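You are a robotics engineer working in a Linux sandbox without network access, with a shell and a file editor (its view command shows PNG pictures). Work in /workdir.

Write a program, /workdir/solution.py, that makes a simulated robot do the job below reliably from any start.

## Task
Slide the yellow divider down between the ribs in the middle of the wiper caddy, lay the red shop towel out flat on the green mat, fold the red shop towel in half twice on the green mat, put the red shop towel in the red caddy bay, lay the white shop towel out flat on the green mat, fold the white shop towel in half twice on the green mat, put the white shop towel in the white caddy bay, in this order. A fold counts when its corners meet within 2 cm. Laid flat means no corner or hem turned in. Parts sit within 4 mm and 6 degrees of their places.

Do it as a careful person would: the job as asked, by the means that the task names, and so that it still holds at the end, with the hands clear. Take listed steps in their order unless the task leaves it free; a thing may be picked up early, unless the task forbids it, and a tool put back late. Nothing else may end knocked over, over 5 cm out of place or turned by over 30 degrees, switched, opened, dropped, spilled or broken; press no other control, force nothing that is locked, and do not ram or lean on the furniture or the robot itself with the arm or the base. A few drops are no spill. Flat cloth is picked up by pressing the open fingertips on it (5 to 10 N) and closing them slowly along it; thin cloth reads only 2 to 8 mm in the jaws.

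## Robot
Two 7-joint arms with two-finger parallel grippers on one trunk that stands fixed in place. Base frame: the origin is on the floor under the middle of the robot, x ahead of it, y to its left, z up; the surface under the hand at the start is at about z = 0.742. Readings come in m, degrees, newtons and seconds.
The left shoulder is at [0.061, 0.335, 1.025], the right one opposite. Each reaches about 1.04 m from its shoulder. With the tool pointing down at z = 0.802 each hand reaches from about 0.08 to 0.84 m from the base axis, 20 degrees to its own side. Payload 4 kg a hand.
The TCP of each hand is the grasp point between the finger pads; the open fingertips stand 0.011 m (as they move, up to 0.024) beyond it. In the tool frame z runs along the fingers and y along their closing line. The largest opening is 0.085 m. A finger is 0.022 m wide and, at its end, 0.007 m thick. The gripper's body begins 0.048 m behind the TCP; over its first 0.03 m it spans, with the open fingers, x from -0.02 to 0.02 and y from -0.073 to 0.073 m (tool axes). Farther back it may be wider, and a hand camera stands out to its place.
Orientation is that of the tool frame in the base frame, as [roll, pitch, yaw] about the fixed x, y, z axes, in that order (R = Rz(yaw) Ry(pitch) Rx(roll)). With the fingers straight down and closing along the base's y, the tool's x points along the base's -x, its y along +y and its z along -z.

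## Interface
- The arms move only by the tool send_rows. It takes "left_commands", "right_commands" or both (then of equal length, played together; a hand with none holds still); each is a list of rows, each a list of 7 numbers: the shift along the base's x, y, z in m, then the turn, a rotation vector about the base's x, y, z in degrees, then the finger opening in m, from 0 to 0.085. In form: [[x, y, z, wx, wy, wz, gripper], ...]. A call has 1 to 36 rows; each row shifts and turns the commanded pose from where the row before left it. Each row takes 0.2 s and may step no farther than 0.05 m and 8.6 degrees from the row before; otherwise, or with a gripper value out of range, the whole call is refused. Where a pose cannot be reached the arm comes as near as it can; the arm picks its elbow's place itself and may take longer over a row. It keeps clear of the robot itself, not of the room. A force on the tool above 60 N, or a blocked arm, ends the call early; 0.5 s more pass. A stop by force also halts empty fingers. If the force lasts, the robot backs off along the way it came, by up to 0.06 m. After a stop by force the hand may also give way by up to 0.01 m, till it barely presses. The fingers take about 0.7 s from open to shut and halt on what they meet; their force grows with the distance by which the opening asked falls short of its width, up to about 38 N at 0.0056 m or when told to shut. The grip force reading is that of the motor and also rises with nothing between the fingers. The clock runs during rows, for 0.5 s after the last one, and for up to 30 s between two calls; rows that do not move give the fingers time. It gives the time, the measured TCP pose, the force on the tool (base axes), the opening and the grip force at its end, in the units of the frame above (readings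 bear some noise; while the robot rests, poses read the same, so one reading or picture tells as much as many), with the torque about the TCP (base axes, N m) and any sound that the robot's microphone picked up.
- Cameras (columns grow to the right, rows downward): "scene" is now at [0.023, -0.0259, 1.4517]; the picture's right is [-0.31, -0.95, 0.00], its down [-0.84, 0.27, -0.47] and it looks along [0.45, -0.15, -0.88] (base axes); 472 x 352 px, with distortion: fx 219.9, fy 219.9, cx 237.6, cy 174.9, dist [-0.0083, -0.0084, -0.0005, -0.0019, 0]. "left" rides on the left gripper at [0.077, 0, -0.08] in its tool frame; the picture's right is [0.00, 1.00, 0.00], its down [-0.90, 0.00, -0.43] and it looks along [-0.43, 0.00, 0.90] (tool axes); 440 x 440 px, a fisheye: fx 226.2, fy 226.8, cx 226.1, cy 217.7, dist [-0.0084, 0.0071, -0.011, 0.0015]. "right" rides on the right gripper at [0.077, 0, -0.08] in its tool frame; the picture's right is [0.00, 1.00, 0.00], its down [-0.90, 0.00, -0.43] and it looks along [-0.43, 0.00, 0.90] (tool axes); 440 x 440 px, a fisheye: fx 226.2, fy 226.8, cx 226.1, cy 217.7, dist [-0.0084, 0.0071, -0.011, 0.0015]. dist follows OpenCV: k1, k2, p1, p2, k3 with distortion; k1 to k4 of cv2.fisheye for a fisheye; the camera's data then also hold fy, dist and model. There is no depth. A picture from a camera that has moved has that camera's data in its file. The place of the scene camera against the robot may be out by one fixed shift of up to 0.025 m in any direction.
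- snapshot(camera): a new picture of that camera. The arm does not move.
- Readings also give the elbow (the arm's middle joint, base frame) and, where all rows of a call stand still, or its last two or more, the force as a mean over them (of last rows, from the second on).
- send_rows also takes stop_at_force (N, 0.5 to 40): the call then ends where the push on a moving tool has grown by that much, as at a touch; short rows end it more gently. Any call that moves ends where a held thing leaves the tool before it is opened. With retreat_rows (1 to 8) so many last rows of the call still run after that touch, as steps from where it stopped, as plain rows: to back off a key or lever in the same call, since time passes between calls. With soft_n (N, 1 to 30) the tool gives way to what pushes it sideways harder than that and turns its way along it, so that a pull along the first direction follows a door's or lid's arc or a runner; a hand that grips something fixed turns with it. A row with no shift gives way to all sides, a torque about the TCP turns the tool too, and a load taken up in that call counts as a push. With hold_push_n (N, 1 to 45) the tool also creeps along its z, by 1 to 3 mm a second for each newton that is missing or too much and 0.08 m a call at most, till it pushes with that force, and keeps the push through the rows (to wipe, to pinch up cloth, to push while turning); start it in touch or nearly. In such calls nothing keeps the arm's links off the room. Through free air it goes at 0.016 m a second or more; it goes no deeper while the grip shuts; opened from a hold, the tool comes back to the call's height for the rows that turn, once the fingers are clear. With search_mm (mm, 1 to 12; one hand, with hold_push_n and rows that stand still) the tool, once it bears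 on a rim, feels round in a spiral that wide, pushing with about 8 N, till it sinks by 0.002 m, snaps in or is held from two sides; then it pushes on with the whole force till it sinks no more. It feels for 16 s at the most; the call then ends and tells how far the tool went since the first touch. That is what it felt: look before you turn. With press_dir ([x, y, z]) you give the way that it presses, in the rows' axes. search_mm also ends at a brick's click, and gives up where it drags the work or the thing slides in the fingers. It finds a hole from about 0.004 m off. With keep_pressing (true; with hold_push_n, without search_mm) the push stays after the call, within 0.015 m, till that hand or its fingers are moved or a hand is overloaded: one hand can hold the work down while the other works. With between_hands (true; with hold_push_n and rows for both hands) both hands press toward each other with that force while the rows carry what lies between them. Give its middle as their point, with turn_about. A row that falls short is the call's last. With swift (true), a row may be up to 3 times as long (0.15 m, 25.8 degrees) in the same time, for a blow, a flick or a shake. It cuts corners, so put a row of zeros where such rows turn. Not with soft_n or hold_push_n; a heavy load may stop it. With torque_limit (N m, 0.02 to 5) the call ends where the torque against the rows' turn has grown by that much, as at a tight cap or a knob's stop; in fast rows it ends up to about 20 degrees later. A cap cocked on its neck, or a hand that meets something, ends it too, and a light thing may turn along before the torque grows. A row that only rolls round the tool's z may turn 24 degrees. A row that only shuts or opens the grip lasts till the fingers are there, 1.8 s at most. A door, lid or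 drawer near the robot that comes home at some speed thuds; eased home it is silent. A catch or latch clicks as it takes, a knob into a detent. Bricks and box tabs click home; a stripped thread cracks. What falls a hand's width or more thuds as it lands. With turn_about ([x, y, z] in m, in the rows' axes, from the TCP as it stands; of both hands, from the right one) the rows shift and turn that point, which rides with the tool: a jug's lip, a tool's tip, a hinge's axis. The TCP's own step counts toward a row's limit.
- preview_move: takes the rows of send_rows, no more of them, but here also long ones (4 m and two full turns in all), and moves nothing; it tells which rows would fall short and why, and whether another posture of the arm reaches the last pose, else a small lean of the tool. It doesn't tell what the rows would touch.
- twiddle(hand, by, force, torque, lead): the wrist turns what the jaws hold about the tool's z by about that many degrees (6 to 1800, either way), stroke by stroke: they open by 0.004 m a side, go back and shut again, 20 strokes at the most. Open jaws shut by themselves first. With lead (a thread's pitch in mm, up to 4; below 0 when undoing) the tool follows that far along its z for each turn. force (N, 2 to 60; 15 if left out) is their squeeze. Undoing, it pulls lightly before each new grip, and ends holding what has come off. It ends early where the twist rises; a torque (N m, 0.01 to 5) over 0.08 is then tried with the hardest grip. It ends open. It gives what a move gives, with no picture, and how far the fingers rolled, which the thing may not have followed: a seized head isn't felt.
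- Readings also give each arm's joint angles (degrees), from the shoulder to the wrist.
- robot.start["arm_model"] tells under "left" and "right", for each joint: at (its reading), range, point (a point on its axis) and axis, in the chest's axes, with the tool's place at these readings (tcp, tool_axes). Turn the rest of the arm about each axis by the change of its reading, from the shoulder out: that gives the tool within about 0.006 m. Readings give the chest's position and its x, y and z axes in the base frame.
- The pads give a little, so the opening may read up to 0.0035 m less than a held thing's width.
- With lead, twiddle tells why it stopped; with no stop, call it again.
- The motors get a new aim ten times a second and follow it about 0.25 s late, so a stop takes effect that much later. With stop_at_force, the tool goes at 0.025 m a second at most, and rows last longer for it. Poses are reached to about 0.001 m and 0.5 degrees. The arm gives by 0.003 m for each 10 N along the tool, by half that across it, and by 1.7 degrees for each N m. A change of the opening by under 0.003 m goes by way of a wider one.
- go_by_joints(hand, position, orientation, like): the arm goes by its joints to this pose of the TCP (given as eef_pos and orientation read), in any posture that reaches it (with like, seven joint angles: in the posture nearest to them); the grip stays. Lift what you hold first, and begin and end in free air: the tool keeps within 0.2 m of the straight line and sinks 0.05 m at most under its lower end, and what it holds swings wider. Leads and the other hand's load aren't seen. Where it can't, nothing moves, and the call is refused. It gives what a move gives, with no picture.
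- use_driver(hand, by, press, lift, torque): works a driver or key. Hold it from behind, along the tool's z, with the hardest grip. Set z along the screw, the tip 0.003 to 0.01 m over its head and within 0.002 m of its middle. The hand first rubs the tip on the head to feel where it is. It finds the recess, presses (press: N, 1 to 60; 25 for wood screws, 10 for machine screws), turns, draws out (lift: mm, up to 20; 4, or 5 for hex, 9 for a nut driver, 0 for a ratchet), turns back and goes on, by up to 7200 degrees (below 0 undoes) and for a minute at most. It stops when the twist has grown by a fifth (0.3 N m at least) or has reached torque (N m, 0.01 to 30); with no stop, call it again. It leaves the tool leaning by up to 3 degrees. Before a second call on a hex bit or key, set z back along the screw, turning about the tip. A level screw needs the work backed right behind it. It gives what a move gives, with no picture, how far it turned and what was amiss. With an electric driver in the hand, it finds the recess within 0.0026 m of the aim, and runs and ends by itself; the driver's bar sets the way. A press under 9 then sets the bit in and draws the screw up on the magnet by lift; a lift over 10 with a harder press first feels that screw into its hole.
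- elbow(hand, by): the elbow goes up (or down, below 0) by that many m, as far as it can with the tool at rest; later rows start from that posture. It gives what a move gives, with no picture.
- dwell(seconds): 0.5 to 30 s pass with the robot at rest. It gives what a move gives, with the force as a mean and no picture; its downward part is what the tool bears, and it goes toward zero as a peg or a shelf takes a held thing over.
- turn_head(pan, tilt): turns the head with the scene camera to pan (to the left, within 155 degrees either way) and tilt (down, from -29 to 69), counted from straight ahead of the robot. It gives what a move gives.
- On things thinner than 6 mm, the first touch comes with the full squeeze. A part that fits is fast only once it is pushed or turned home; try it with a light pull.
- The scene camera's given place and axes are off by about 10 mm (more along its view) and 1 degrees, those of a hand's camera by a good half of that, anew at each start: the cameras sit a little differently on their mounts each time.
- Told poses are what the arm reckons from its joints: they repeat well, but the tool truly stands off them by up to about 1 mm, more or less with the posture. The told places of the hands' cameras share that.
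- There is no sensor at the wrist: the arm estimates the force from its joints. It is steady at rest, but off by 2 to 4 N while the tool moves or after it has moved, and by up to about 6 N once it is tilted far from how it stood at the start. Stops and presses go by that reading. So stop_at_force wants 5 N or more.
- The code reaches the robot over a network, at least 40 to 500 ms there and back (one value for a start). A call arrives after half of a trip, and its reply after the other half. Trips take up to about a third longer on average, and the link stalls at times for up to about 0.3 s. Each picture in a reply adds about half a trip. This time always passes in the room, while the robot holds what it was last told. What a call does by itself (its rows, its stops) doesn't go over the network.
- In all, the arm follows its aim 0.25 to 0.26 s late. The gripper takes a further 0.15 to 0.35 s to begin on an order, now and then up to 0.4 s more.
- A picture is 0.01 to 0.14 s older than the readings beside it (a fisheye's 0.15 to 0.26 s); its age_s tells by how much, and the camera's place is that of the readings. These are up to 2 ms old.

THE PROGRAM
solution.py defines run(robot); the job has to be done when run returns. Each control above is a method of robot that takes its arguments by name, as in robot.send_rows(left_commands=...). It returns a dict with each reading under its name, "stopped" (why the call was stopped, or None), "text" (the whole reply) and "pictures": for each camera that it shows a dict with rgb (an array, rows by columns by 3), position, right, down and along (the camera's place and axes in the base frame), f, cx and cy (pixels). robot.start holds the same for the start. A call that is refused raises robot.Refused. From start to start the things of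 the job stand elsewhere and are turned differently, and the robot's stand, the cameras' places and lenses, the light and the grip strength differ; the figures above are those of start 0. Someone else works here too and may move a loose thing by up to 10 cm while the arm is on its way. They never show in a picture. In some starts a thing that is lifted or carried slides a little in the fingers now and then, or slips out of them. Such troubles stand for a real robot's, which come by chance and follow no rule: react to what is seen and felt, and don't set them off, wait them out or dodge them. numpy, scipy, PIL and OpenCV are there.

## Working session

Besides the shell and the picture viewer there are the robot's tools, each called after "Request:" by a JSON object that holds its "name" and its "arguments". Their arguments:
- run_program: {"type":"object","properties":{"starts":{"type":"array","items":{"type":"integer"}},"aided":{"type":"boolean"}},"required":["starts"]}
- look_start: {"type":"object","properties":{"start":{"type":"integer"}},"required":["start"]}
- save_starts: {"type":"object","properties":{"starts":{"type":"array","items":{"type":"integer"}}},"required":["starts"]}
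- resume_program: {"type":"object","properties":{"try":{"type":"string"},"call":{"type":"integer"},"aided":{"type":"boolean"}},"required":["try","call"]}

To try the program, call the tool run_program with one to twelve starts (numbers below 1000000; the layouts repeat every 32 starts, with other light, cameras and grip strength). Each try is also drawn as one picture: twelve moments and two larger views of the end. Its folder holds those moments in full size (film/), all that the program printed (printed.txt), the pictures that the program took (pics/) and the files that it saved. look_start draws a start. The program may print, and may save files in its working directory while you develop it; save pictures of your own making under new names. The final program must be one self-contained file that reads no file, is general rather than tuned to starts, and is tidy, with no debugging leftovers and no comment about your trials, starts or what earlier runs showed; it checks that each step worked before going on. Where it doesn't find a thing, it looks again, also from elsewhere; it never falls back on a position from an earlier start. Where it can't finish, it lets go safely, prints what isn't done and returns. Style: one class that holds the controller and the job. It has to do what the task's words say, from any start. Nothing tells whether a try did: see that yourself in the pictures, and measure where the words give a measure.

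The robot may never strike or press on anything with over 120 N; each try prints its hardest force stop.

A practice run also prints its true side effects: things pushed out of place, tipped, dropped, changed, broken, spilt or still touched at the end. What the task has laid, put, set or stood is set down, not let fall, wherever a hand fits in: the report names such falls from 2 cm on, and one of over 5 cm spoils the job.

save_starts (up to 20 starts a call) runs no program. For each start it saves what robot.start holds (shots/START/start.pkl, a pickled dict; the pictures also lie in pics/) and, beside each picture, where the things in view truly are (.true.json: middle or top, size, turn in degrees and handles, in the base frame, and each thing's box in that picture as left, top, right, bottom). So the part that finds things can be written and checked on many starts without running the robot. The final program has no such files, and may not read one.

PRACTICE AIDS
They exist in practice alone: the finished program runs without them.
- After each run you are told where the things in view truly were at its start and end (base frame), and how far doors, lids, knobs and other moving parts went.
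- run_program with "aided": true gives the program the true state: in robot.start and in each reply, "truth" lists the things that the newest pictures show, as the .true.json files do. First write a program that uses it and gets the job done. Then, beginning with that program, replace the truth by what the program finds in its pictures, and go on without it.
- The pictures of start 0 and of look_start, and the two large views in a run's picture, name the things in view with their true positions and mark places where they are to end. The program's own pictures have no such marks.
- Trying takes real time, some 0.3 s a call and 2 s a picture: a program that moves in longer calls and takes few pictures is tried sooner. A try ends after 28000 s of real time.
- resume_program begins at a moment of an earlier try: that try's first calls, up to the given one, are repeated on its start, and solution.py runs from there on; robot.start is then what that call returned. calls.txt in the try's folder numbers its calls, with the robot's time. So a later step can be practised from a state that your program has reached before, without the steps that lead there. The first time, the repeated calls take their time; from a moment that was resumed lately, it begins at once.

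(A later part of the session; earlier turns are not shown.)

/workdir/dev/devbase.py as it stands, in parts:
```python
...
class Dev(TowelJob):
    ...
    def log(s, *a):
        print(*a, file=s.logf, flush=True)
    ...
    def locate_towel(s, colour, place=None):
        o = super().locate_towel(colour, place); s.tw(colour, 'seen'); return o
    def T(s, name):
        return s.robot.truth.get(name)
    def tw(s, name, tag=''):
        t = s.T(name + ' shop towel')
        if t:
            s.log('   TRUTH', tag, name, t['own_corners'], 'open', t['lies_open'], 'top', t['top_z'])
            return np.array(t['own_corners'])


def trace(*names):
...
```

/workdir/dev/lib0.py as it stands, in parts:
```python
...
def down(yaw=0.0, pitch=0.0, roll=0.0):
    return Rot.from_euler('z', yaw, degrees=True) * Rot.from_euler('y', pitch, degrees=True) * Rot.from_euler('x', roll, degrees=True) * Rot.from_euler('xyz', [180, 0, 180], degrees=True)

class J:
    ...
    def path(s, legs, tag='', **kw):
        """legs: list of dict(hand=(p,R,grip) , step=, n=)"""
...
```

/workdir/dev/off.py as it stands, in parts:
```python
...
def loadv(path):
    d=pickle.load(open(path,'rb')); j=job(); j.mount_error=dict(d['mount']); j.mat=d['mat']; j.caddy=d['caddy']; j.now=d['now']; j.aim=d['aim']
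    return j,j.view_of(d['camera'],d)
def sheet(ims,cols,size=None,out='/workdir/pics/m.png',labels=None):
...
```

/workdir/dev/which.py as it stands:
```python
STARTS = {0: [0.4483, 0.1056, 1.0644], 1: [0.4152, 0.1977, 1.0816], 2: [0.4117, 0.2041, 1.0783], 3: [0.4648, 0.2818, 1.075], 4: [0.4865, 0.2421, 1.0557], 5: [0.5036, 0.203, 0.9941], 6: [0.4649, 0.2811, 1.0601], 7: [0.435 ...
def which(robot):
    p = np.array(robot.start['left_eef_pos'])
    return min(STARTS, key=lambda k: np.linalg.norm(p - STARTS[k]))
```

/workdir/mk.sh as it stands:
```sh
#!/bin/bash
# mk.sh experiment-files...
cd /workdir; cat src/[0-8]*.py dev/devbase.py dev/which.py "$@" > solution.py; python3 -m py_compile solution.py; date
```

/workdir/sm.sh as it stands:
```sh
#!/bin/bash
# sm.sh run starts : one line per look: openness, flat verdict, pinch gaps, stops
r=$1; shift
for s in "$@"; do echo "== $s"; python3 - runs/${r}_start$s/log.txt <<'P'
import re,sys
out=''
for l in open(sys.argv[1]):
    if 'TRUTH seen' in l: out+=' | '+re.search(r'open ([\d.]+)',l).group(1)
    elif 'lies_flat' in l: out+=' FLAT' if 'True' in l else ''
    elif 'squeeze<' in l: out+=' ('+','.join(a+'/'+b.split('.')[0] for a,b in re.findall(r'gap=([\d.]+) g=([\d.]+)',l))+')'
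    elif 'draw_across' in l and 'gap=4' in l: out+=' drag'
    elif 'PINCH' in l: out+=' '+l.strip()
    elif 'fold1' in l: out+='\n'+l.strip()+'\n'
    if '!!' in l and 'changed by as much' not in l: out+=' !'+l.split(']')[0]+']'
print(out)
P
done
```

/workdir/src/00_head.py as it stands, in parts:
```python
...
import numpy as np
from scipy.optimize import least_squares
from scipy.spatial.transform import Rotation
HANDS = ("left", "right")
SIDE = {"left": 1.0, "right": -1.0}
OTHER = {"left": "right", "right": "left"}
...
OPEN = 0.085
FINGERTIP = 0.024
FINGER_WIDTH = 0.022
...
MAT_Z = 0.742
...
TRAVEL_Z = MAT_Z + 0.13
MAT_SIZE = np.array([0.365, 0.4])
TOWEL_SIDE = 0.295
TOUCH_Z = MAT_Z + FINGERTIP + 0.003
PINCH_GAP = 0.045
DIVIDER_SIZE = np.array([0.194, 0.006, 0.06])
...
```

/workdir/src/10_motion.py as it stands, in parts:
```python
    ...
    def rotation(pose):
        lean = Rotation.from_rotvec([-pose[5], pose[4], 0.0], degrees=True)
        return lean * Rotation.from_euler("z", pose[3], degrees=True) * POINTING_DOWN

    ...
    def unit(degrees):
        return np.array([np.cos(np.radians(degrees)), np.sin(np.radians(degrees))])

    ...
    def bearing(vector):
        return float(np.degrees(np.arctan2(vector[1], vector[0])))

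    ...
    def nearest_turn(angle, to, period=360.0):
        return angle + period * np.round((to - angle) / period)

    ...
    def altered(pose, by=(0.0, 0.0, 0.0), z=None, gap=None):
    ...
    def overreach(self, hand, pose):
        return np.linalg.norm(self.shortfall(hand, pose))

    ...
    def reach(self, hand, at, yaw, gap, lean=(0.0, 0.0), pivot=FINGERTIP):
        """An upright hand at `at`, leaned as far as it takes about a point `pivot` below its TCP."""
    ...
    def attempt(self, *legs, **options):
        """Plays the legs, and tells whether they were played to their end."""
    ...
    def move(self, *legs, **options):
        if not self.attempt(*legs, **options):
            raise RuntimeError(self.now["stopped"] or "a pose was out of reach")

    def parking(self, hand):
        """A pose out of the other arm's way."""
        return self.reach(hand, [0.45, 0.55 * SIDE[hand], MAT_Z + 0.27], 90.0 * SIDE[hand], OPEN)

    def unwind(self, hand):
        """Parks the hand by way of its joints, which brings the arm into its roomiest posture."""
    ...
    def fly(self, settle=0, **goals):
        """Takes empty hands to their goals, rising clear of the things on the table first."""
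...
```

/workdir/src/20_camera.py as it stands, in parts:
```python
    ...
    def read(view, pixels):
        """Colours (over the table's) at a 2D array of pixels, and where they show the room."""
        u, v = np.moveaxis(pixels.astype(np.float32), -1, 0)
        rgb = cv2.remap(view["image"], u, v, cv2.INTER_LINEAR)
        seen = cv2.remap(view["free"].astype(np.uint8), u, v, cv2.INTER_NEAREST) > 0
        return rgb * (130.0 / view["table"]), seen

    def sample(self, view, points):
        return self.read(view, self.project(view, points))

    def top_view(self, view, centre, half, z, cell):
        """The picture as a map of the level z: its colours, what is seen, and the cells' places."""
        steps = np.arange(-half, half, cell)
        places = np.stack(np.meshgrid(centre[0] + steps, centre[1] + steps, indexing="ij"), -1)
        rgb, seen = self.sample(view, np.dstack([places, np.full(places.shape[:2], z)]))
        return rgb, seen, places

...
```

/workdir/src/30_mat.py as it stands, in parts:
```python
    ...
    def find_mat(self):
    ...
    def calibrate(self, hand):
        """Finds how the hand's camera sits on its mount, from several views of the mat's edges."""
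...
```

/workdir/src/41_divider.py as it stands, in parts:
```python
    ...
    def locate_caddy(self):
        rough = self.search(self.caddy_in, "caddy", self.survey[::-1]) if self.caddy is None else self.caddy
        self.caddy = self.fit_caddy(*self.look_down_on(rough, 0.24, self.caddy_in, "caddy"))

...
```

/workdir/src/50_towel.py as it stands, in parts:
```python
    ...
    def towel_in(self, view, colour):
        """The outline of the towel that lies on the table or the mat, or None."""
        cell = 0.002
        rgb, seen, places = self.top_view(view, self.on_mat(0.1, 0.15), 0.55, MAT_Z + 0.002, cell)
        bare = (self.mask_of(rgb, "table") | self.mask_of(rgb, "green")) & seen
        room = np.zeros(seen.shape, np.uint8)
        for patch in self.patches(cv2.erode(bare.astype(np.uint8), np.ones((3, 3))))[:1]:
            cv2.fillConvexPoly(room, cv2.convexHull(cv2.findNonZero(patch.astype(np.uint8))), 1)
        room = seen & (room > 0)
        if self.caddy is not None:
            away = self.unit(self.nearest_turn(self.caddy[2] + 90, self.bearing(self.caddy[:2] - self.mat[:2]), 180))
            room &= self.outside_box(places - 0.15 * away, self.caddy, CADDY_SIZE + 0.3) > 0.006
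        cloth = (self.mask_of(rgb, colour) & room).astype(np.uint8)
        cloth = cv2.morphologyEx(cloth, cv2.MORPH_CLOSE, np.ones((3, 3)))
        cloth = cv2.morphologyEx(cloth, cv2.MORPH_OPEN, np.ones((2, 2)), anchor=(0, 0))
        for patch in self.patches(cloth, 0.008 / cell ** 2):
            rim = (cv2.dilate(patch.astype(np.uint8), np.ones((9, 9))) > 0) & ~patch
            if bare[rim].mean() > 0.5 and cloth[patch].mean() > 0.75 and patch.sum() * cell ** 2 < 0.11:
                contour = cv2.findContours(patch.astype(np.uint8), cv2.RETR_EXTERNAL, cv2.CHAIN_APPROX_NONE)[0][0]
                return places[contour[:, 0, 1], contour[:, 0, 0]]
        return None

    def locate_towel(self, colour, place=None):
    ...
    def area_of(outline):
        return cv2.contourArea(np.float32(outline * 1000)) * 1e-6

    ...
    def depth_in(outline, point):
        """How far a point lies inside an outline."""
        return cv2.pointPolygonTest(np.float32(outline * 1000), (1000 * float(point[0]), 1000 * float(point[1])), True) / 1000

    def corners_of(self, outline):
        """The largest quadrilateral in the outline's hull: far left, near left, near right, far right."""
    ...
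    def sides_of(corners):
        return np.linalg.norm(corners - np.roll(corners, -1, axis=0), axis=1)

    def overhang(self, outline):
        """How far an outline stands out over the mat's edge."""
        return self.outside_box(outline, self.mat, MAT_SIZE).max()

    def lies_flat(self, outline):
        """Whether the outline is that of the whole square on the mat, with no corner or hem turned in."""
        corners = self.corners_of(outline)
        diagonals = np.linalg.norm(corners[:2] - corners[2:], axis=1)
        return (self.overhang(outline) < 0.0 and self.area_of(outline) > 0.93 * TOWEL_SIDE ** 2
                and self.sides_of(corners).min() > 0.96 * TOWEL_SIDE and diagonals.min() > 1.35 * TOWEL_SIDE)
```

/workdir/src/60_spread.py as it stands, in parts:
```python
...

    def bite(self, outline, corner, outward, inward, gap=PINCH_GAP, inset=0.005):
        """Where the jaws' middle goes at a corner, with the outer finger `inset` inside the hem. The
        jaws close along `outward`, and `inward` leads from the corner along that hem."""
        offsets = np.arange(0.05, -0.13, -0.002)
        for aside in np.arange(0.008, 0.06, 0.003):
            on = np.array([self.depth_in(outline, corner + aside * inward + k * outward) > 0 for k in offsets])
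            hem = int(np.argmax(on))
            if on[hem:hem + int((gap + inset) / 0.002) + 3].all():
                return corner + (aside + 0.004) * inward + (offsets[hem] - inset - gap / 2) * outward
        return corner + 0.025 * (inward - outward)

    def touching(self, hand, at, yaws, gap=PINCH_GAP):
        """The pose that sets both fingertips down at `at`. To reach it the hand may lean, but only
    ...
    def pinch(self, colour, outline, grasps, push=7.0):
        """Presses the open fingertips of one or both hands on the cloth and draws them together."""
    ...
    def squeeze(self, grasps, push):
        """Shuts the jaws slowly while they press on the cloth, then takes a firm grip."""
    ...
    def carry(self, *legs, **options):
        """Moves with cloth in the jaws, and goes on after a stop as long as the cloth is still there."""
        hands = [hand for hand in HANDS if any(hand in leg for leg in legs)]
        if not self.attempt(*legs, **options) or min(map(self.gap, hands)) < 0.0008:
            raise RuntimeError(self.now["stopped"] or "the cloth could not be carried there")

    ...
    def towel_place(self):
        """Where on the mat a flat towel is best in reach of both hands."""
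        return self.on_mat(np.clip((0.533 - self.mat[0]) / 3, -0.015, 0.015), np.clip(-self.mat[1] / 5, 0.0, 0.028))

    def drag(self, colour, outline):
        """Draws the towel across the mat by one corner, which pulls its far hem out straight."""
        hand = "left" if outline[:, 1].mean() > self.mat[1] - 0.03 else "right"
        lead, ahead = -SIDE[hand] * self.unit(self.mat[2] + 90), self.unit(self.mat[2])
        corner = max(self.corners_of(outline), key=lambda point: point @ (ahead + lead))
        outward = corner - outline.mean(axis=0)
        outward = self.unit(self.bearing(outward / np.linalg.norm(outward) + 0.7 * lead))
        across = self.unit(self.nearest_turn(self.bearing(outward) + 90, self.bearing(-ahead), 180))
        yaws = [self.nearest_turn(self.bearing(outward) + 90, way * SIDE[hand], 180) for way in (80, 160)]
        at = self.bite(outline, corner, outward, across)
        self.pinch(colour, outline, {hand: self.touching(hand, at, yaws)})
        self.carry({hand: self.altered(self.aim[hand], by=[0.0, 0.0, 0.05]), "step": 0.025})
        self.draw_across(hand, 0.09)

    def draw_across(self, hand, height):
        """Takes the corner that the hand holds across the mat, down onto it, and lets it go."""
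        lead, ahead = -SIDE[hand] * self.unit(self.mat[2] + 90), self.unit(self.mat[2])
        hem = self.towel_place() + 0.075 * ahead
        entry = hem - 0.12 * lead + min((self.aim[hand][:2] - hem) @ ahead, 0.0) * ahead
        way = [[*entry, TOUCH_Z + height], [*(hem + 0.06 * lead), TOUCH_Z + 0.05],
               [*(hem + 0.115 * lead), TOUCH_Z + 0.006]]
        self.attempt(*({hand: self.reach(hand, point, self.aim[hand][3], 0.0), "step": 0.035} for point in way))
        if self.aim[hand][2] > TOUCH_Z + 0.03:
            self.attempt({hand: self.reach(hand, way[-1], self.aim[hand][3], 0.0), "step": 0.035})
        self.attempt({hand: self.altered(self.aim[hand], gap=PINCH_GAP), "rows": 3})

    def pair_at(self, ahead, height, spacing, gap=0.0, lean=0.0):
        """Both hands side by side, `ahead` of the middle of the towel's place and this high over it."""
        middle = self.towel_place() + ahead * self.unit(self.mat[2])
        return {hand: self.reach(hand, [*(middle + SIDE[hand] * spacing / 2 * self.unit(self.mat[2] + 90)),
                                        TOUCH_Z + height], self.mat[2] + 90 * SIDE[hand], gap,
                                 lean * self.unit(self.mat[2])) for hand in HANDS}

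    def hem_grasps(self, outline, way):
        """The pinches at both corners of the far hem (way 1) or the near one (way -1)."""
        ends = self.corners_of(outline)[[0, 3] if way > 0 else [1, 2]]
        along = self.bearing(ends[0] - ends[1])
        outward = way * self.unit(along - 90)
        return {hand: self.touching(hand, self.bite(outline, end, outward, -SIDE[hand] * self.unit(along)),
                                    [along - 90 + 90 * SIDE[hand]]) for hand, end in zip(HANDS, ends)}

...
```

View /workdir/pics/m.png

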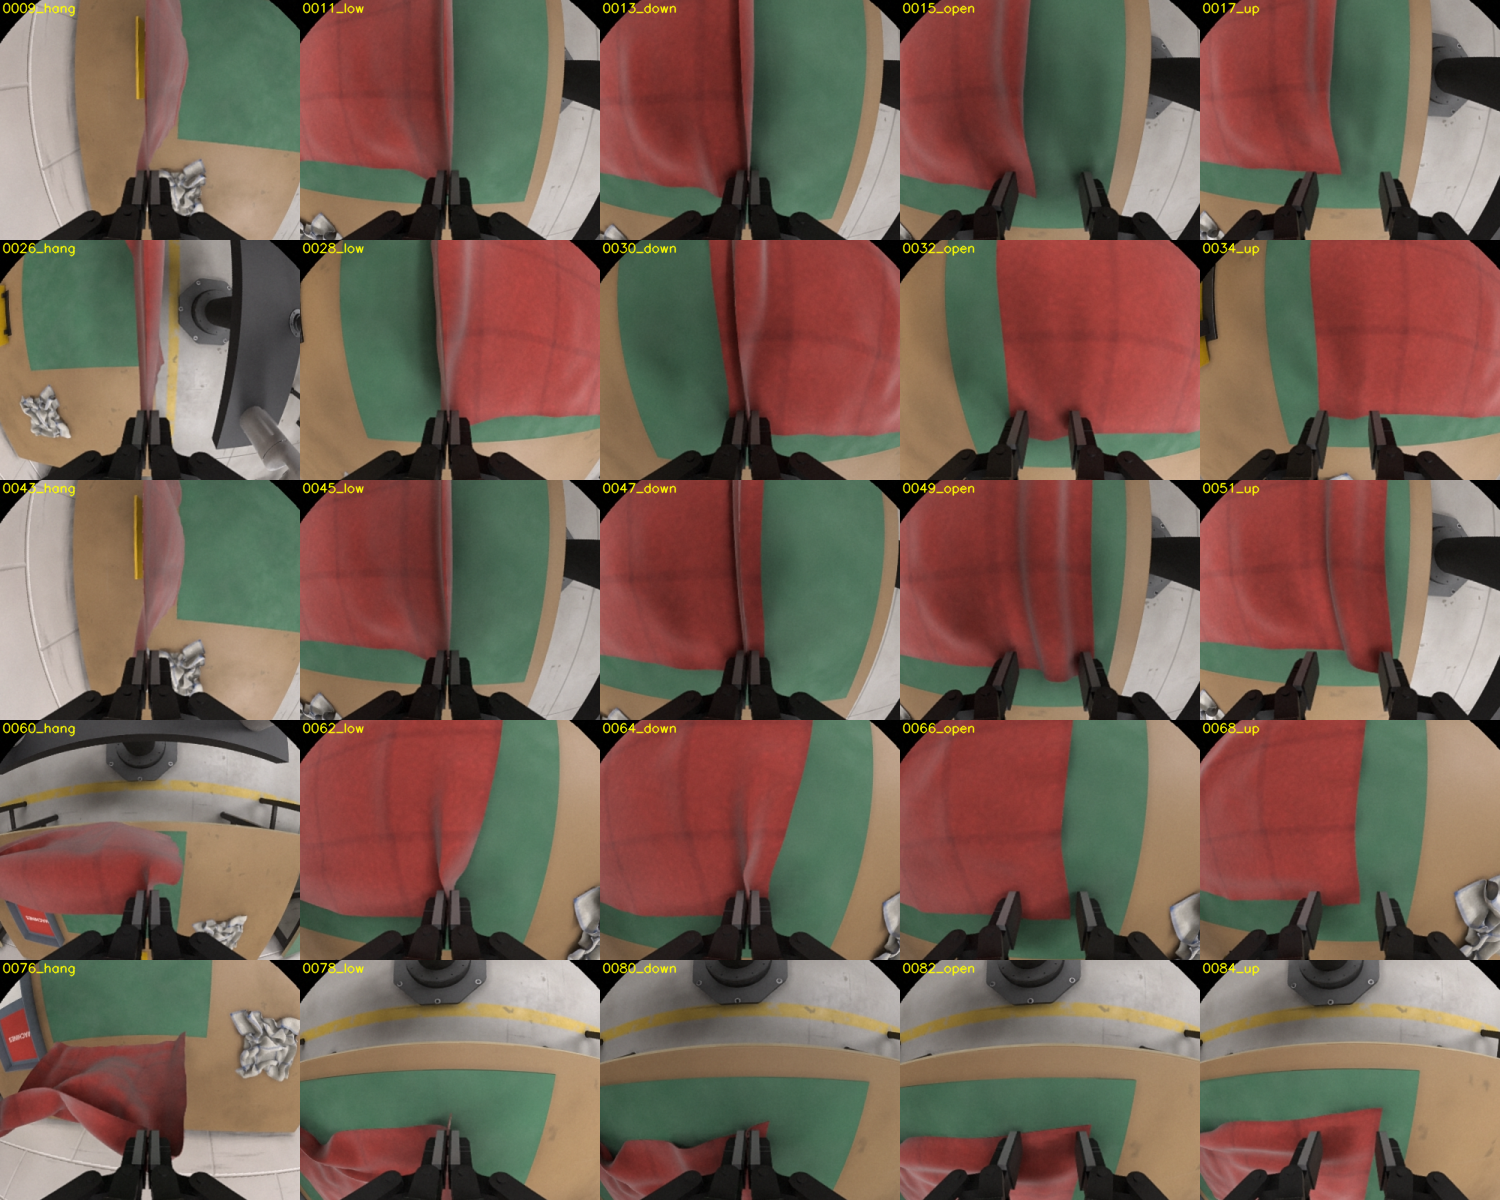

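```bash
cd /workdir && sed -i 's/^PINCH_GAP = 0.045/PINCH_GAP = 0.03\nWIDE_GAP = 0.045/' src/00_head.py && python3 - <<'E'
p='src/50_towel.py'; s=open(p).read()
s=s.replace('''                contour = cv2.findContours(patch.astype(np.uint8), cv2.RETR_EXTERNAL, cv2.CHAIN_APPROX_NONE)[0][0]
                return places[contour[:, 0, 1], contour[:, 0, 0]]
        return None
''','''                return self.outline_of(view, patch, places)
        return None

    def outline_of(self, view, patch, places):
        """The border of a patch of the top view, each point moved onto the edge in the picture."""
        contour = cv2.findContours(patch.astype(np.uint8), cv2.RETR_EXTERNAL, cv2.CHAIN_APPROX_NONE)[0][0]
        points = places[contour[:, 0, 1], contour[:, 0, 0]]
        along = np.roll(points, -3, axis=0) - np.roll(points, 3, axis=0)
        across = along[:, ::-1] * [1.0, -1.0] / (np.linalg.norm(along, axis=1, keepdims=True) + 1e-9)
        offsets = np.linspace(-0.007, 0.007, 29)
        probes = points[:, None] + offsets[:, None] * across[:, None]
        rgb, _ = self.sample(view, np.dstack([probes, np.full(probes.shape[:2], MAT_Z + 0.002)]))
        near, far = rgb[:, :3].mean(axis=1), rgb[:, -3:].mean(axis=1)
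        share = np.einsum("ijk,ik->ij", rgb - near[:, None], far - near) / (np.sum((far - near) ** 2, axis=1) + 1e-6)[:, None]
        shifts = [np.interp(0.5, np.maximum.accumulate(row), offsets) for row in share]
        return gaussian_filter1d(points + np.clip(shifts, -0.004, 0.004)[:, None] * across, 0.7, axis=0, mode="wrap")
''')
i=s.index('    def lies_flat(')
s=s[:i]+'''    def squared(self, outline):
        """Where the outline's sides would meet at its four corners, and how far it falls short of each."""
        corners, meetings = self.corners_of(outline), []
        for k, corner in enumerate(corners):
            normals, levels = [], []
            for other in (corners[k - 1], corners[k - 3]):
                along = self.unit(self.bearing(other - corner))
                run, aside = (outline - corner) @ along, (outline - corner) @ [-along[1], along[0]]
                near = (run > 0.018) & (run < 0.06) & (np.abs(aside) < 0.025)
                slope, offset = np.polyfit(run[near], aside[near], 1) if near.sum() > 5 else (0.0, 0.0)
                normals.append(np.array([-along[1], along[0]]) - slope * along)
                levels.append(offset)
            meetings.append(corner + np.linalg.lstsq(normals, levels, rcond=None)[0])
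        return np.array(meetings), np.array([-self.depth_in(outline, point) for point in meetings])

    def unevenness(self, outline):
        """How much cloth the outline lacks against the whole square, at a hem or at a corner."""
        corners, blunt = self.squared(outline)
        return max(TOWEL_SIDE - self.sides_of(corners).min(), 1.4 * (TOWEL_SIDE - np.sqrt(self.area_of(outline))),
                   1.6 * blunt.max(), 0.012 + self.overhang(outline))
'''
open(p,'w').write(s)
p='src/00_head.py'; s=open(p).read()
s=s.replace("from scipy.optimize","from scipy.ndimage import gaussian_filter1d\nfrom scipy.optimize").replace("TOWEL_SIDE = 0.295","TOWEL_SIDE = 0.298")
open(p,'w').write(s)
E
cat > /tmp/a.py <<'E'
import sys; sys.path.insert(0,'/workdir/dev')
from off import *
for r,s,col in (('015',8,'red'),('015',2,'red'),('016',2,'red'),('015',4,'red'),('015',21,'white'),('015',1,'white'),('015',3,'white'),('015',23,'white')):
    for f in sorted(glob.glob(f'/workdir/runs/{r}_start{s}/v*right_look*.pkl'))[5*(r=='015'):]:
        j,v=loadv(f); o=j.towel_in(v,col); t=v['truth'][col+' shop towel']
        if t['lies_open']<0.945: continue
        c,b=j.squared(o); tc=np.array(t['own_corners']); tc=tc[[np.argmin(np.linalg.norm(tc[:,:2]-p,axis=1)) for p in c]]
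        print(s,f[-19:-15],t['lies_open'],'%.0f'%(1000*j.area_of(o)**.5),(1000*j.sides_of(c)).round(),(1000*j.sides_of(tc[:,:2])).round(),(1000*b).round(),(1000*np.linalg.norm(tc[:,:2]-c,axis=1)).round(),(1000*tc[:,2]-742).round(), '%.0f'%(1000*j.unevenness(o)))
E
python3 /tmp/a.py
```

```text
8 0069 0.99 291 [289. 291. 297. 304.] [285. 293. 294. 298.] [6. 5. 3. 7.] [2. 3. 2. 5.] [1. 1. 1. 1.] 11
8 0094 0.98 289 [295. 296. 294. 301.] [289. 287. 285. 294.] [5. 9. 5. 8.] [ 1.  6. 12.  6.] [ 1.  1. 16.  1.] 14
8 0107 1.0 292 [302. 298. 298. 301.] [298. 284. 282. 298.] [ 4.  7. 14.  6.] [ 1.  4. 21.  2.] [2. 1. 8. 1.] 22
8 0120 0.97 289 [306. 299. 299. 301.] [301. 286. 280. 291.] [ 7.  6. 13.  9.] [ 3.  3. 21.  7.] [2. 1. 7. 1.] 21
8 0133 1.0 292 [303. 300. 302. 298.] [298. 287. 283. 296.] [ 5.  7. 13.  6.] [ 2.  4. 21.  3.] [2. 1. 7. 1.] 21
8 0145 0.98 289 [301. 300. 303. 296.] [297. 288. 285. 290.] [ 8.  6. 12.  5.] [ 5.  3. 21.  1.] [1. 1. 7. 1.] 20
8 0157 1.0 294 [301. 299. 304. 299.] [299. 286. 285. 296.] [ 3.  6. 13.  4.] [ 1.  2. 21.  2.] [2. 1. 7. 2.] 20
8 0169 0.98 290 [304. 301. 300. 298.] [300. 288. 281. 290.] [ 5.  6. 12. 10.] [ 3.  3. 22.  6.] [2. 1. 7. 1.] 20
2 0043 0.98 290 [302. 290. 275. 295.] [295. 288. 268. 288.] [ 6.  7.  4. -0.] [3. 4. 5. 5.] [2. 1. 6. 4.] 23
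2 0068 0.99 291 [293. 292. 293. 293.] [291. 294. 286. 290.] [4. 4. 3. 7.] [1. 3. 2. 6.] [2. 1. 2. 1.] 11
2 0092 0.99 291 [296. 293. 294. 301.] [294. 294. 289. 294.] [6. 3. 3. 8.] [2. 2. 1. 6.] [2. 1. 3. 1.] 14
2 0002 0.99 292 [297. 294. 296. 302.] [294. 294. 289. 294.] [5. 4. 3. 9.] [2. 2. 2. 7.] [2. 1. 3. 1.] 14
2 0036 1.0 293 [296. 297. 302. 295.] [294. 297. 293. 298.] [5. 5. 5. 6.] [3. 3. 3. 9.] [2. 1. 1. 1.] 9
2 0053 0.97 289 [296. 302. 298. 295.] [294. 298. 294. 297.] [5. 7. 4. 1.] [3. 3. 3. 6.] [2. 1. 1. 2.] 12
2 0070 0.97 290 [301. 301. 289. 295.] [299. 303. 286. 295.] [5. 3. 4. 3.] [2. 4. 2. 2.] [1. 1. 1. 3.] 11
4 0068 1.0 291 [302. 296. 302. 296.] [301. 294. 297. 297.] [4. 6. 5. 5.] [1. 2. 3. 2.] [2. 1. 1. 1.] 10
21 0081 0.99 292 [299. 299. 285. 297.] [297. 298. 270. 296.] [3. 7. 3. 1.] [ 1.  2.  2. 13.] [1. 1. 3. 1.] 13
1 0129 0.97 290 [298. 297. 298. 304.] [297. 289. 296. 293.] [ 4.  2. 10.  4.] [3. 1. 7. 7.] [1. 1. 1. 9.] 16
3 0068 0.98 290 [300. 299. 296. 295.] [297. 295. 288. 290.] [ 0.  8.  3. 10.] [ 4.  4.  4. 10.] [1. 1. 2. 3.] 17
23 0104 0.95 286 [286. 310. 253. 284.] [289. 290. 263. 293.] [ 2.  5. -1. -4.] [ 6. 21.  6.  7.] [ 1.  1. 17.  4.] 45
23 0129 1.0 292 [296. 315. 289. 295.] [290. 301. 286. 294.] [8. 6. 5. 1.] [ 7. 15.  4.  0.] [1. 1. 1. 3.] 12
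23 0153 1.0 293 [298. 306. 283. 294.] [292. 301. 289. 294.] [ 6.  5.  6. -0.] [6. 3. 3. 8.] [1. 1. 1. 3.] 15
```

```bash
cd /workdir && cat > /tmp/a.py <<'E'
import sys; sys.path.insert(0,'/workdir/dev')
from off import *
ims=[];lab=[]
for r,s,n,col in (('015',8,'0107','red'),('015',2,'0092','red'),('016',2,'0036','red'),('015',21,'0081','white'),('015',1,'0129','white'),('015',3,'0068','white')):
    j,v=loadv(f'/workdir/runs/{r}_start{s}/v{n}_right_look.pkl'); o=j.towel_in(v,col); t=v['truth'][col+' shop towel']
    c,b=j.squared(o)
    for k in range(4):
        cell=0.0005;h=0.045; ce=c[k]+0.1*(c.mean(0)-c[k])
        rgb,seen,pl=j.top_view(v,ce,h,MAT_Z+0.002,cell)
        im=np.ascontiguousarray(np.clip(rgb*v['table']/130,0,255).astype(np.uint8))
        P=lambda p:(int((p[1]-ce[1]+h)/cell),int((p[0]-ce[0]+h)/cell))
        for p in o: cv2.circle(im,P(p),0,(0,0,255),-1)
        cv2.circle(im,P(c[k]),2,(255,255,0),-1)
        for p in t['own_corners']: cv2.circle(im,P(p),2,(0,255,255),-1)
        ims.append(im[::-1,::-1]); lab.append(f'{s} {b[k]*1000:.0f}')
sheet(ims,8,labels=lab)
E
python3 /tmp/a.py
```

```text
(no output)
```

View /workdir/pics/m.png

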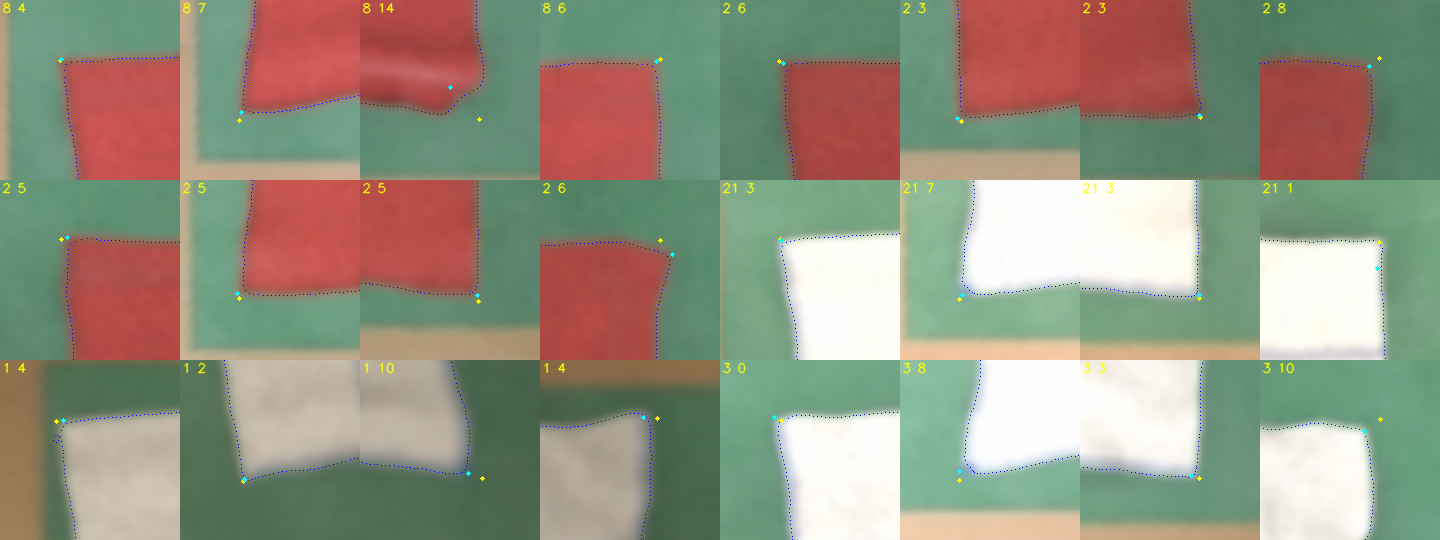

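```bash
cd /workdir && python3 - <<'E'
p='src/50_towel.py'; s=open(p).read()
i=s.index('    def squared(')
s=s[:i]+'''    def tip_angles(self, outline):
        """The angle of the outline at each of its four corners; one that is turned in is blunt."""
        ahead, behind = np.roll(outline, 7, axis=0) - outline, np.roll(outline, -7, axis=0) - outline
        cosines = np.sum(ahead * behind, axis=1) / np.linalg.norm(ahead, axis=1) / np.linalg.norm(behind, axis=1)
        return np.degrees(np.arccos([cosines[np.linalg.norm(outline - corner, axis=1) < 0.008].max()
                                     for corner in self.corners_of(outline)]))

    def unevenness(self, outline):
        """How far the outline is from the whole square on the mat; up to 1 the towel lies flat."""
        return max((TOWEL_SIDE - self.sides_of(self.corners_of(outline)).min()) / 0.015,
                   (TOWEL_SIDE - np.sqrt(self.area_of(outline))) / 0.0095,
                   (self.tip_angles(outline).max() - 90) / 28, 1.2 + self.overhang(outline) / 0.01)
'''
open(p,'w').write(s)
E
cat > /tmp/a.py <<'E'
import sys; sys.path.insert(0,'/workdir/dev')
from off import *
for r,s,col in (('015',8,'red'),('015',2,'red'),('016',2,'red'),('015',4,'red'),('015',21,'white'),('015',1,'white'),('015',3,'white'),('015',23,'white')):
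    for f in sorted(glob.glob(f'/workdir/runs/{r}_start{s}/v*right_look*.pkl'))[5*(r=='015'):]:
        j,v=loadv(f); o=j.towel_in(v,col); t=v['truth'][col+' shop towel']
        if t['lies_open']<0.945: continue
        c=j.corners_of(o); tc=np.array(t['own_corners']); tc=tc[[np.argmin(np.linalg.norm(tc[:,:2]-p,axis=1)) for p in c]]
        print(s,f[-19:-15],t['lies_open'],'%.0f'%(1000*j.area_of(o)**.5),(1000*j.sides_of(c)).round(),(1000*j.sides_of(tc[:,:2])).round(),j.tip_angles(o).round(),(1000*np.linalg.norm(tc[:,:2]-c,axis=1)).round(), '%.2f'%(j.unevenness(o)))
E
python3 /tmp/a.py
```

```text
8 0069 0.99 291 [281. 287. 290. 294.] [285. 293. 294. 298.] [104. 114.  99. 111.] [4. 4. 3. 3.] 1.12
8 0094 0.98 289 [285. 289. 286. 290.] [289. 287. 285. 294.] [100. 111.  99. 112.] [4. 3. 7. 4.] 0.92
8 0107 1.0 292 [293. 295. 279. 294.] [298. 284. 282. 298.] [ 95.  98. 126. 107.] [ 4.  3. 13.  3.] 1.29
8 0120 0.97 289 [296. 296. 277. 287.] [301. 286. 280. 291.] [104.  99. 132. 115.] [ 4.  3. 13.  3.] 1.49
8 0133 1.0 292 [295. 296. 281. 291.] [298. 287. 283. 296.] [104.  99. 131. 108.] [ 4.  3. 13.  3.] 1.45
8 0145 0.98 289 [292. 296. 284. 286.] [297. 288. 285. 290.] [101.  97. 134. 109.] [ 4.  3. 11.  4.] 1.57
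8 0157 1.0 294 [295. 293. 285. 293.] [299. 286. 285. 296.] [ 96.  97. 137. 107.] [ 2.  4. 11.  2.] 1.67
8 0169 0.98 290 [297. 297. 277. 287.] [300. 288. 281. 290.] [ 99.  98. 128. 113.] [ 2.  4. 13.  5.] 1.42
2 0043 0.98 290 [291. 288. 278. 288.] [295. 288. 268. 288.] [105. 105. 100.  90.] [ 3.  3.  1. 11.] 1.43
2 0068 0.99 291 [288. 289. 281. 289.] [291. 294. 286. 290.] [103. 103.  97. 124.] [4. 4. 2. 5.] 1.21
2 0092 0.99 291 [289. 290. 285. 292.] [294. 294. 289. 294.] [104. 100.  98. 113.] [4. 4. 2. 2.] 0.88
2 0002 0.99 292 [290. 289. 288. 290.] [294. 294. 289. 294.] [105. 101. 100. 113.] [3. 4. 2. 3.] 0.81
2 0036 1.0 293 [289. 291. 290. 294.] [294. 297. 293. 298.] [102. 103. 104. 103.] [4. 5. 3. 3.] 0.58
2 0053 0.97 289 [288. 296. 291. 294.] [294. 298. 294. 297.] [104.  93.  92. 100.] [3. 4. 3. 2.] 1.19
2 0070 0.97 290 [294. 298. 283. 291.] [299. 303. 286. 295.] [102.  91. 101.  99.] [4. 5. 2. 2.] 1.03
4 0068 1.0 291 [295. 290. 293. 291.] [301. 294. 297. 297.] [100.  96.  99. 109.] [4. 4. 2. 5.] 0.79
21 0081 0.99 292 [292. 294. 281. 295.] [297. 298. 270. 296.] [ 99. 113.  99.  99.] [ 3.  5.  2. 11.] 1.16
1 0129 0.97 290 [290. 285. 295. 300.] [297. 289. 296. 293.] [ 96.  92. 105. 101.] [9. 1. 3. 1.] 0.89
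3 0068 0.98 290 [294. 289. 288. 287.] [297. 295. 288. 290.] [100. 109. 103. 116.] [4. 7. 1. 1.] 0.93
23 0104 0.95 286 [306. 322. 264. 291.] [289. 290. 263. 293.] [112.   0.  49.  79.] [ 2. 32.  4.  1.] 2.26
23 0129 1.0 292 [313. 320. 283. 291.] [290. 301. 286. 294.] [117.   0.  97.  93.] [ 3. 31.  4.  1.] 1.18
23 0153 1.0 293 [291. 295. 287. 291.] [292. 301. 289. 294.] [114. 104. 101. 103.] [3. 3. 3. 2.] 0.85
```

```bash
cd /workdir && python3 - <<'E'
p='src/60_spread.py'; s=open(p).read()
i=s.index("    def drag(")
s=s[:i]+'''    def drag(self, colour, outline):
        """Draws the towel onto the mat by its leading corner, which pulls the hems there straight."""
        hand = "left" if outline[:, 1].mean() > self.mat[1] - 0.03 else "right"
        lead, ahead = -SIDE[hand] * self.unit(self.mat[2] + 90), self.unit(self.mat[2])
        way = 1 if (outline.mean(axis=0) - self.mat[:2]) @ ahead < 0.08 else -1
        corner = max(self.corners_of(outline), key=lambda point: point @ (way * ahead + lead))
        outward = corner - outline.mean(axis=0)
        outward = self.unit(self.bearing(outward / np.linalg.norm(outward) + 0.7 * lead))
        across = self.unit(self.nearest_turn(self.bearing(outward) + 90, self.bearing(-way * ahead), 180))
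        yaws = [self.nearest_turn(self.bearing(outward) + 90, turn * SIDE[hand], 180) for turn in (80, 160)]
        at = self.bite(outline, corner, outward, across, WIDE_GAP)
        self.pinch(colour, outline, {hand: self.touching(hand, at, yaws, WIDE_GAP)})
        self.carry({hand: self.altered(self.aim[hand], by=[0.0, 0.0, 0.05]), "step": 0.025})
        self.draw_across(hand, 0.09, way)

    def draw_across(self, hand, height, way=1):
        """Takes the corner that the hand holds across the mat to a far corner (way 1) or a near one
        (way -1), down onto the mat, and lets it go."""
        lead, ahead = -SIDE[hand] * self.unit(self.mat[2] + 90), way * self.unit(self.mat[2])
        end = self.towel_place() + (0.09 - 0.015 * way) * ahead + 0.115 * lead
        entry = end - 0.235 * lead + np.clip((self.aim[hand][:2] - end) @ ahead, -0.2, 0.0) * ahead
        path = [[*entry, TOUCH_Z + height], [*(0.77 * end + 0.23 * entry), TOUCH_Z + 0.05], [*end, TOUCH_Z + 0.006]]
        self.attempt(*({hand: self.reach(hand, point, self.aim[hand][3], 0.0), "step": 0.035} for point in path))
        if self.aim[hand][2] > TOUCH_Z + 0.03:
            self.attempt({hand: self.reach(hand, path[-1], self.aim[hand][3], 0.0), "step": 0.035})
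        self.attempt({hand: self.altered(self.aim[hand], gap=WIDE_GAP), "rows": 3})

    def pair_at(self, ahead, height, spacing, gap=0.0):
        """Both hands side by side, `ahead` of the middle of the towel's place and this high over it."""
        middle = self.towel_place() + ahead * self.unit(self.mat[2])
        return {hand: self.reach(hand, [*(middle + SIDE[hand] * spacing / 2 * self.unit(self.mat[2] + 90)),
                                        TOUCH_Z + height], self.mat[2] + 90 * SIDE[hand], gap) for hand in HANDS}

    def spacing_of(self, poses):
        """The distance between the fingertips of both hands in these poses."""
        left, right = (poses[hand][:3] + self.rotation(poses[hand]).apply([0.0, 0.0, FINGERTIP]) for hand in HANDS)
        return np.linalg.norm((left - right)[:2])

    def hem_grasps(self, outline, ends, way):
        """The pinches at the left and right ends of a far hem (way 1) or a near one (way -1)."""
        along = self.bearing(ends[0] - ends[1])
        outward = way * self.unit(along - 90)
        return {hand: self.touching(hand, self.bite(outline, end, outward, -SIDE[hand] * self.unit(along)),
                                    [along - 90 + 90 * SIDE[hand]]) for hand, end in zip(HANDS, ends)}

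    def choose_hem(self, outline, liked, shunned):
        """The way and the grasps of the hem that both hands can best take, or None."""
        corners, choices = self.corners_of(outline), []
        for k in range(4):
            ends = np.array(sorted((corners[k - 1], corners[k]), key=lambda point: -point[1]))
            along = self.bearing(ends[0] - ends[1])
            way = 1 if (ends[0] - corners.mean(axis=0)) @ self.unit(along - 90) > 0 else -1
            if abs(along - 90) > 55 or self.overhang(ends) > 0.05:
                continue
            grasps = self.hem_grasps(outline, ends, way)
            if (self.spacing_of(grasps) > 0.19 + 0.001 * abs(along - 90)
                    and max(self.overreach(hand, grasps[hand]) for hand in HANDS) < 0.004
                    and not any(np.linalg.norm(ends.mean(axis=0) - place) < 0.03 for place in shunned)):
                cost = abs(along - 90) / 30 + (way != liked) + abs(self.spacing_of(grasps) - 0.27) / 0.06
                choices.append((cost, way, grasps, ends.mean(axis=0)))
        return min(choices, key=lambda choice: choice[0])[1:] if choices else None

    def hang_and_lay(self, colour, outline, way, grasps):
        """Lifts the towel by two corners till it hangs free, draws it taut and lays it down."""
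        spacing = self.spacing_of(grasps) - 0.012
        self.pinch(colour, outline, grasps)
        self.carry({**{hand: self.altered(self.aim[hand], by=[0.0, 0.0, 0.03]) for hand in HANDS}, "step": 0.015},
                   self.pair_at(0.0, 0.2, spacing), self.pair_at(-0.18 * way, 0.31, spacing), {"rows": 2})
        self.attempt({**self.pair_at(-0.18 * way, 0.31, TOWEL_SIDE - 0.023), "step": 0.003}, stop_at_force=7)
        spacing = self.spacing_of(self.aim) - 0.005
        self.carry({**self.pair_at(-0.18 * way, 0.285, spacing), "step": 0.02},
                   {**self.pair_at(0.05 * way, 0.055, spacing), "step": 0.03},
                   {**self.pair_at(0.098 * way, 0.03, spacing), "step": 0.02})
        self.let_go(way, spacing)

    def let_go(self, way, spacing):
        """Sets the pinched hem down, a little backward so that its edge turns outward, and strokes
        its pleat open with the parting fingers."""
        def pressing(ahead, gap):
            return {hand: self.touching(hand, pose[:2] + self.rotation(pose).apply([0.0, 0.0, FINGERTIP])[:2], [pose[3]], gap)
                    for hand, pose in self.pair_at(ahead * way, 0.0, spacing).items()}

        self.carry({**pressing(0.09, 0.0), "step": 0.008})
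        self.attempt({**pressing(0.09, 0.0), "rows": 3}, {**pressing(0.12, PINCH_GAP), "rows": 9, "ramp": True},
                     {**pressing(0.128, PINCH_GAP), "rows": 3}, hold_push_n=4)
        self.move({**{hand: self.altered(self.aim[hand], by=[0.0, 0.0, 0.03], gap=PINCH_GAP) for hand in HANDS}, "step": 0.015})

    def give_up_cloth(self):
        """Lays down on the mat whatever cloth the hands hold, and opens them."""
        holding = [hand for hand in HANDS if self.aim[hand][6] == 0.0 and self.gap(hand) > 0.0008]
        raised = [hand for hand in holding if self.aim[hand][2] > TOUCH_Z + 0.05]
        if len(raised) == 1:
            hand, other = raised[0], OTHER[raised[0]]
            self.attempt({other: self.altered(self.aim[other], z=max(self.aim[other][2], TRAVEL_Z), gap=OPEN)})
            self.attempt({other: self.parking(other)})
            self.draw_across(hand, self.aim[hand][2] - TOUCH_Z)
        elif raised:
            self.attempt({**self.pair_at(0.08, 0.01, self.spacing_of(self.aim)), "step": 0.03})
        self.attempt({**{hand: self.altered(self.aim[hand], gap=max(self.aim[hand][6], WIDE_GAP))
                         for hand in HANDS}, "rows": 3})

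    def spread(self, colour, place=None):
        """Lays the towel out flat on the mat and gives its outline."""
        way, shunned = 1, []
        for turn in range(14):
            outline = self.locate_towel(colour, place)
            if self.unevenness(outline) < 1.0 + 0.1 * max(turn - 5, 0):
                return outline
            hem = self.choose_hem(outline, way, shunned)
            try:
                if hem is None:
                    self.drag(colour, outline)
                else:
                    shunned.append(hem[2])
                    self.hang_and_lay(colour, outline, *hem[:2])
                place, way, shunned = self.towel_place(), 1 if hem is None else -hem[0], []
            except RuntimeError as trouble:
                print(f"Spreading the {colour} towel again: {trouble}")
                self.give_up_cloth()
                place = outline.mean(axis=0)
        raise RuntimeError(f"the {colour} towel could not be laid flat")
'''
s=s.replace("def bite(self, outline, corner, outward, inward, gap=PINCH_GAP, inset=0.005)","def bite(self, outline, corner, outward, inward, gap=PINCH_GAP, inset=0.006)").replace("np.arange(0.008, 0.06, 0.003)","np.arange(0.009, 0.06, 0.003)")
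open(p,'w').write(s)
E
cat > src/70_fold.py <<'E'

    # ------------------------------------------------------------------ folding

    def fold_once(self, colour, outline, way=1):
        """Lifts the flat towel by its middle line, so that the halves hang together, and lays it down."""
        corners = self.corners_of(outline)
        ends = (corners[0] + corners[1]) / 2, (corners[3] + corners[2]) / 2
        along = self.bearing(ends[0] - ends[1])
        grasps = {}
        for hand, end in zip(HANDS, ends):
            at = end + (self.depth_in(outline, end) - 0.014) * SIDE[hand] * self.unit(along)
            grasps[hand] = self.touching(hand, at, [along - 90 + 90 * SIDE[hand]])
        spacing = self.spacing_of(grasps)
        self.pinch(colour, outline, grasps)
        self.carry({**{hand: self.altered(self.aim[hand], by=[0.0, 0.0, 0.08]) for hand in HANDS}, "step": 0.02},
                   {**self.pair_at(-0.09 * way, 0.155, spacing), "step": 0.02}, {"rows": 3})
        self.carry({**self.pair_at(-0.08 * way, 0.13, spacing), "step": 0.02},
                   {**self.pair_at(0.04 * way, 0.03, spacing), "step": 0.02},
                   {**self.pair_at(0.06 * way, 0.004, spacing), "step": 0.01})
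        self.move({**self.pair_at(0.06 * way, 0.006, spacing, 0.02), "rows": 3, "ramp": True},
                  {**self.pair_at(0.1 * way, 0.008, spacing, 0.02), "step": 0.01},
                  {**self.pair_at(0.1 * way, 0.05, spacing, 0.02), "step": 0.02})

    def fold_over(self, colour, outline):
        """Takes the far corners of the flat towel and lays them on the near ones."""
        corners = self.corners_of(outline)
        grasps = self.hem_grasps(outline, corners[[0, 3]], 1)
        along = self.bearing(corners[1] - corners[2])
        far = self.bearing(corners[0] - corners[3])
        ends = {}
        for hand, first, second in zip(HANDS, corners[[0, 3]], corners[[1, 2]]):
            tip = grasps[hand][:2] + self.rotation(grasps[hand]).apply([0.0, 0.0, FINGERTIP])[:2] - first
            ends[hand] = (first + tip, second + tip @ self.unit(far) * self.unit(along)
                          - (tip @ self.unit(far - 90) - PINCH_GAP / 2) * self.unit(along - 90))

        def poses(share, height, gap=0.0, beyond=0.0):
            return {hand: self.reach(hand, [*(start + share * (end - start) - beyond * self.unit(along - 90)), TOUCH_Z + height],
                                     far + share * (along - far) - 90 + 90 * SIDE[hand], gap) for hand, (start, end) in ends.items()}

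        self.pinch(colour, outline, grasps)
        self.carry(*({**poses(share, height), "step": 0.02} for share, height in
                     ((0.07, 0.025), (0.25, 0.07), (0.5, 0.09), (0.75, 0.07), (0.93, 0.03), (1.0, 0.004))))
        self.move({**poses(1.0, 0.005, 0.024, 0.012), "rows": 3, "ramp": True},
                  {**poses(1.0, 0.005, 0.024, 0.06), "step": 0.01},
                  {**poses(1.0, 0.05, 0.024, 0.06), "step": 0.02})
E
cat > dev/e9.py <<'E'


trace('unevenness')
def test_pinch(j, colour, hand, at, yaw, gap, push, lean):
    pose = np.r_[at, MAT_Z + 0.003, yaw, lean * j.unit(yaw), gap]
    pose[:3] -= j.rotation(pose).apply([0.0, 0.0, FINGERTIP])
    pose[:3] += np.r_[0, 0, FINGER_WIDTH / 2 * abs(np.sin(np.radians(lean)))]
    before = np.array(j.T(colour + ' shop towel')['own_corners'])
    j.fly(**{hand: j.altered(pose, by=[0, 0, 0.03])})
    j.move({hand: j.altered(pose, by=[0, 0, 0.012]), 'step': 0.02}, {hand: pose, 'step': 0.006})
    j.squeeze({hand: pose}, push)
    low = j.aim[hand].copy(); g = j.gap(hand)
    j.attempt({hand: j.altered(pose, by=[0, 0, 0.035], gap=0.0), 'step': 0.012}, {'rows': 2})
    v = j.robot.snapshot(camera=hand)['pictures'][hand]; j.robot.snapshot(camera='scene')
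    cv2.imwrite(f's{j.robot.n:04d}_{gap}_{push}_{lean}.png', v['rgb'][:, :, ::-1])
    after = np.array(j.T(colour + ' shop towel')['own_corners'])
    j.log('   PINCH', gap, push, lean, 'gap %.1f' % (1000 * g), 'moved', (1000 * np.linalg.norm(after - before, axis=1)).round())
    j.attempt({hand: j.altered(pose, gap=0.0), 'step': 0.012})
    j.attempt({hand: j.altered(pose, gap=0.0), 'rows': 3}, {hand: j.altered(pose, gap=0.085), 'rows': 14, 'ramp': True}, hold_push_n=push)
    j.move({hand: j.altered(pose, by=[0, 0, 0.03]), 'step': 0.015})
VAR = [(0.045, 7, 0), (0.045, 15, 0), (0.045, 28, 0), (0.045, 12, 25), (0.045, 3.5, 0), (0.075, 12, 0)]
def run(robot):
    j = Dev(robot)
    k = which(robot)
    colour = ('red', 'white')[k % 2]
    try:
        j.find_mat()
        for h in HANDS: j.unwind(h)
        for h in HANDS:
            j.calibrate(h); j.log('cal', h, j.mount_error[h], j.mat)
        j.locate_caddy()
        o = j.spread(colour); j.tw(colour, 'flat')
        (j.fold_once if k % 4 < 2 else j.fold_over)(colour, o)
        o = j.locate_towel(colour, j.towel_place()); j.tw(colour, 'fold1')
        for n in range(4):
            gap, push, lean = VAR[(k // 2 + n * (1 + k % 2 * 4)) % 6]
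            test_pinch(j, colour, 'right', j.corners_of(o).mean(axis=0) + [-0.025, (0, 0.05, -0.05, 0)[n]], 0, gap, push, lean)
            o = j.locate_towel(colour, j.towel_place())
        j.log('DONE')
    except Exception:
        j.log(traceback.format_exc())
E
sed -i "s/elif 'lies_flat' in l: out+=' FLAT' if 'True' in l else ''/elif 'unevenness' in l: out+=' u%.2f'%float(l.split('=')[-1])/; s/elif 'PINCH' in l: out+=' '+l.strip()/elif 'PINCH' in l: out+=' '+l.strip()+'\\\\n'/" sm.sh; ./mk.sh dev/e9.py
```

```text
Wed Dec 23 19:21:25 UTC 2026
```

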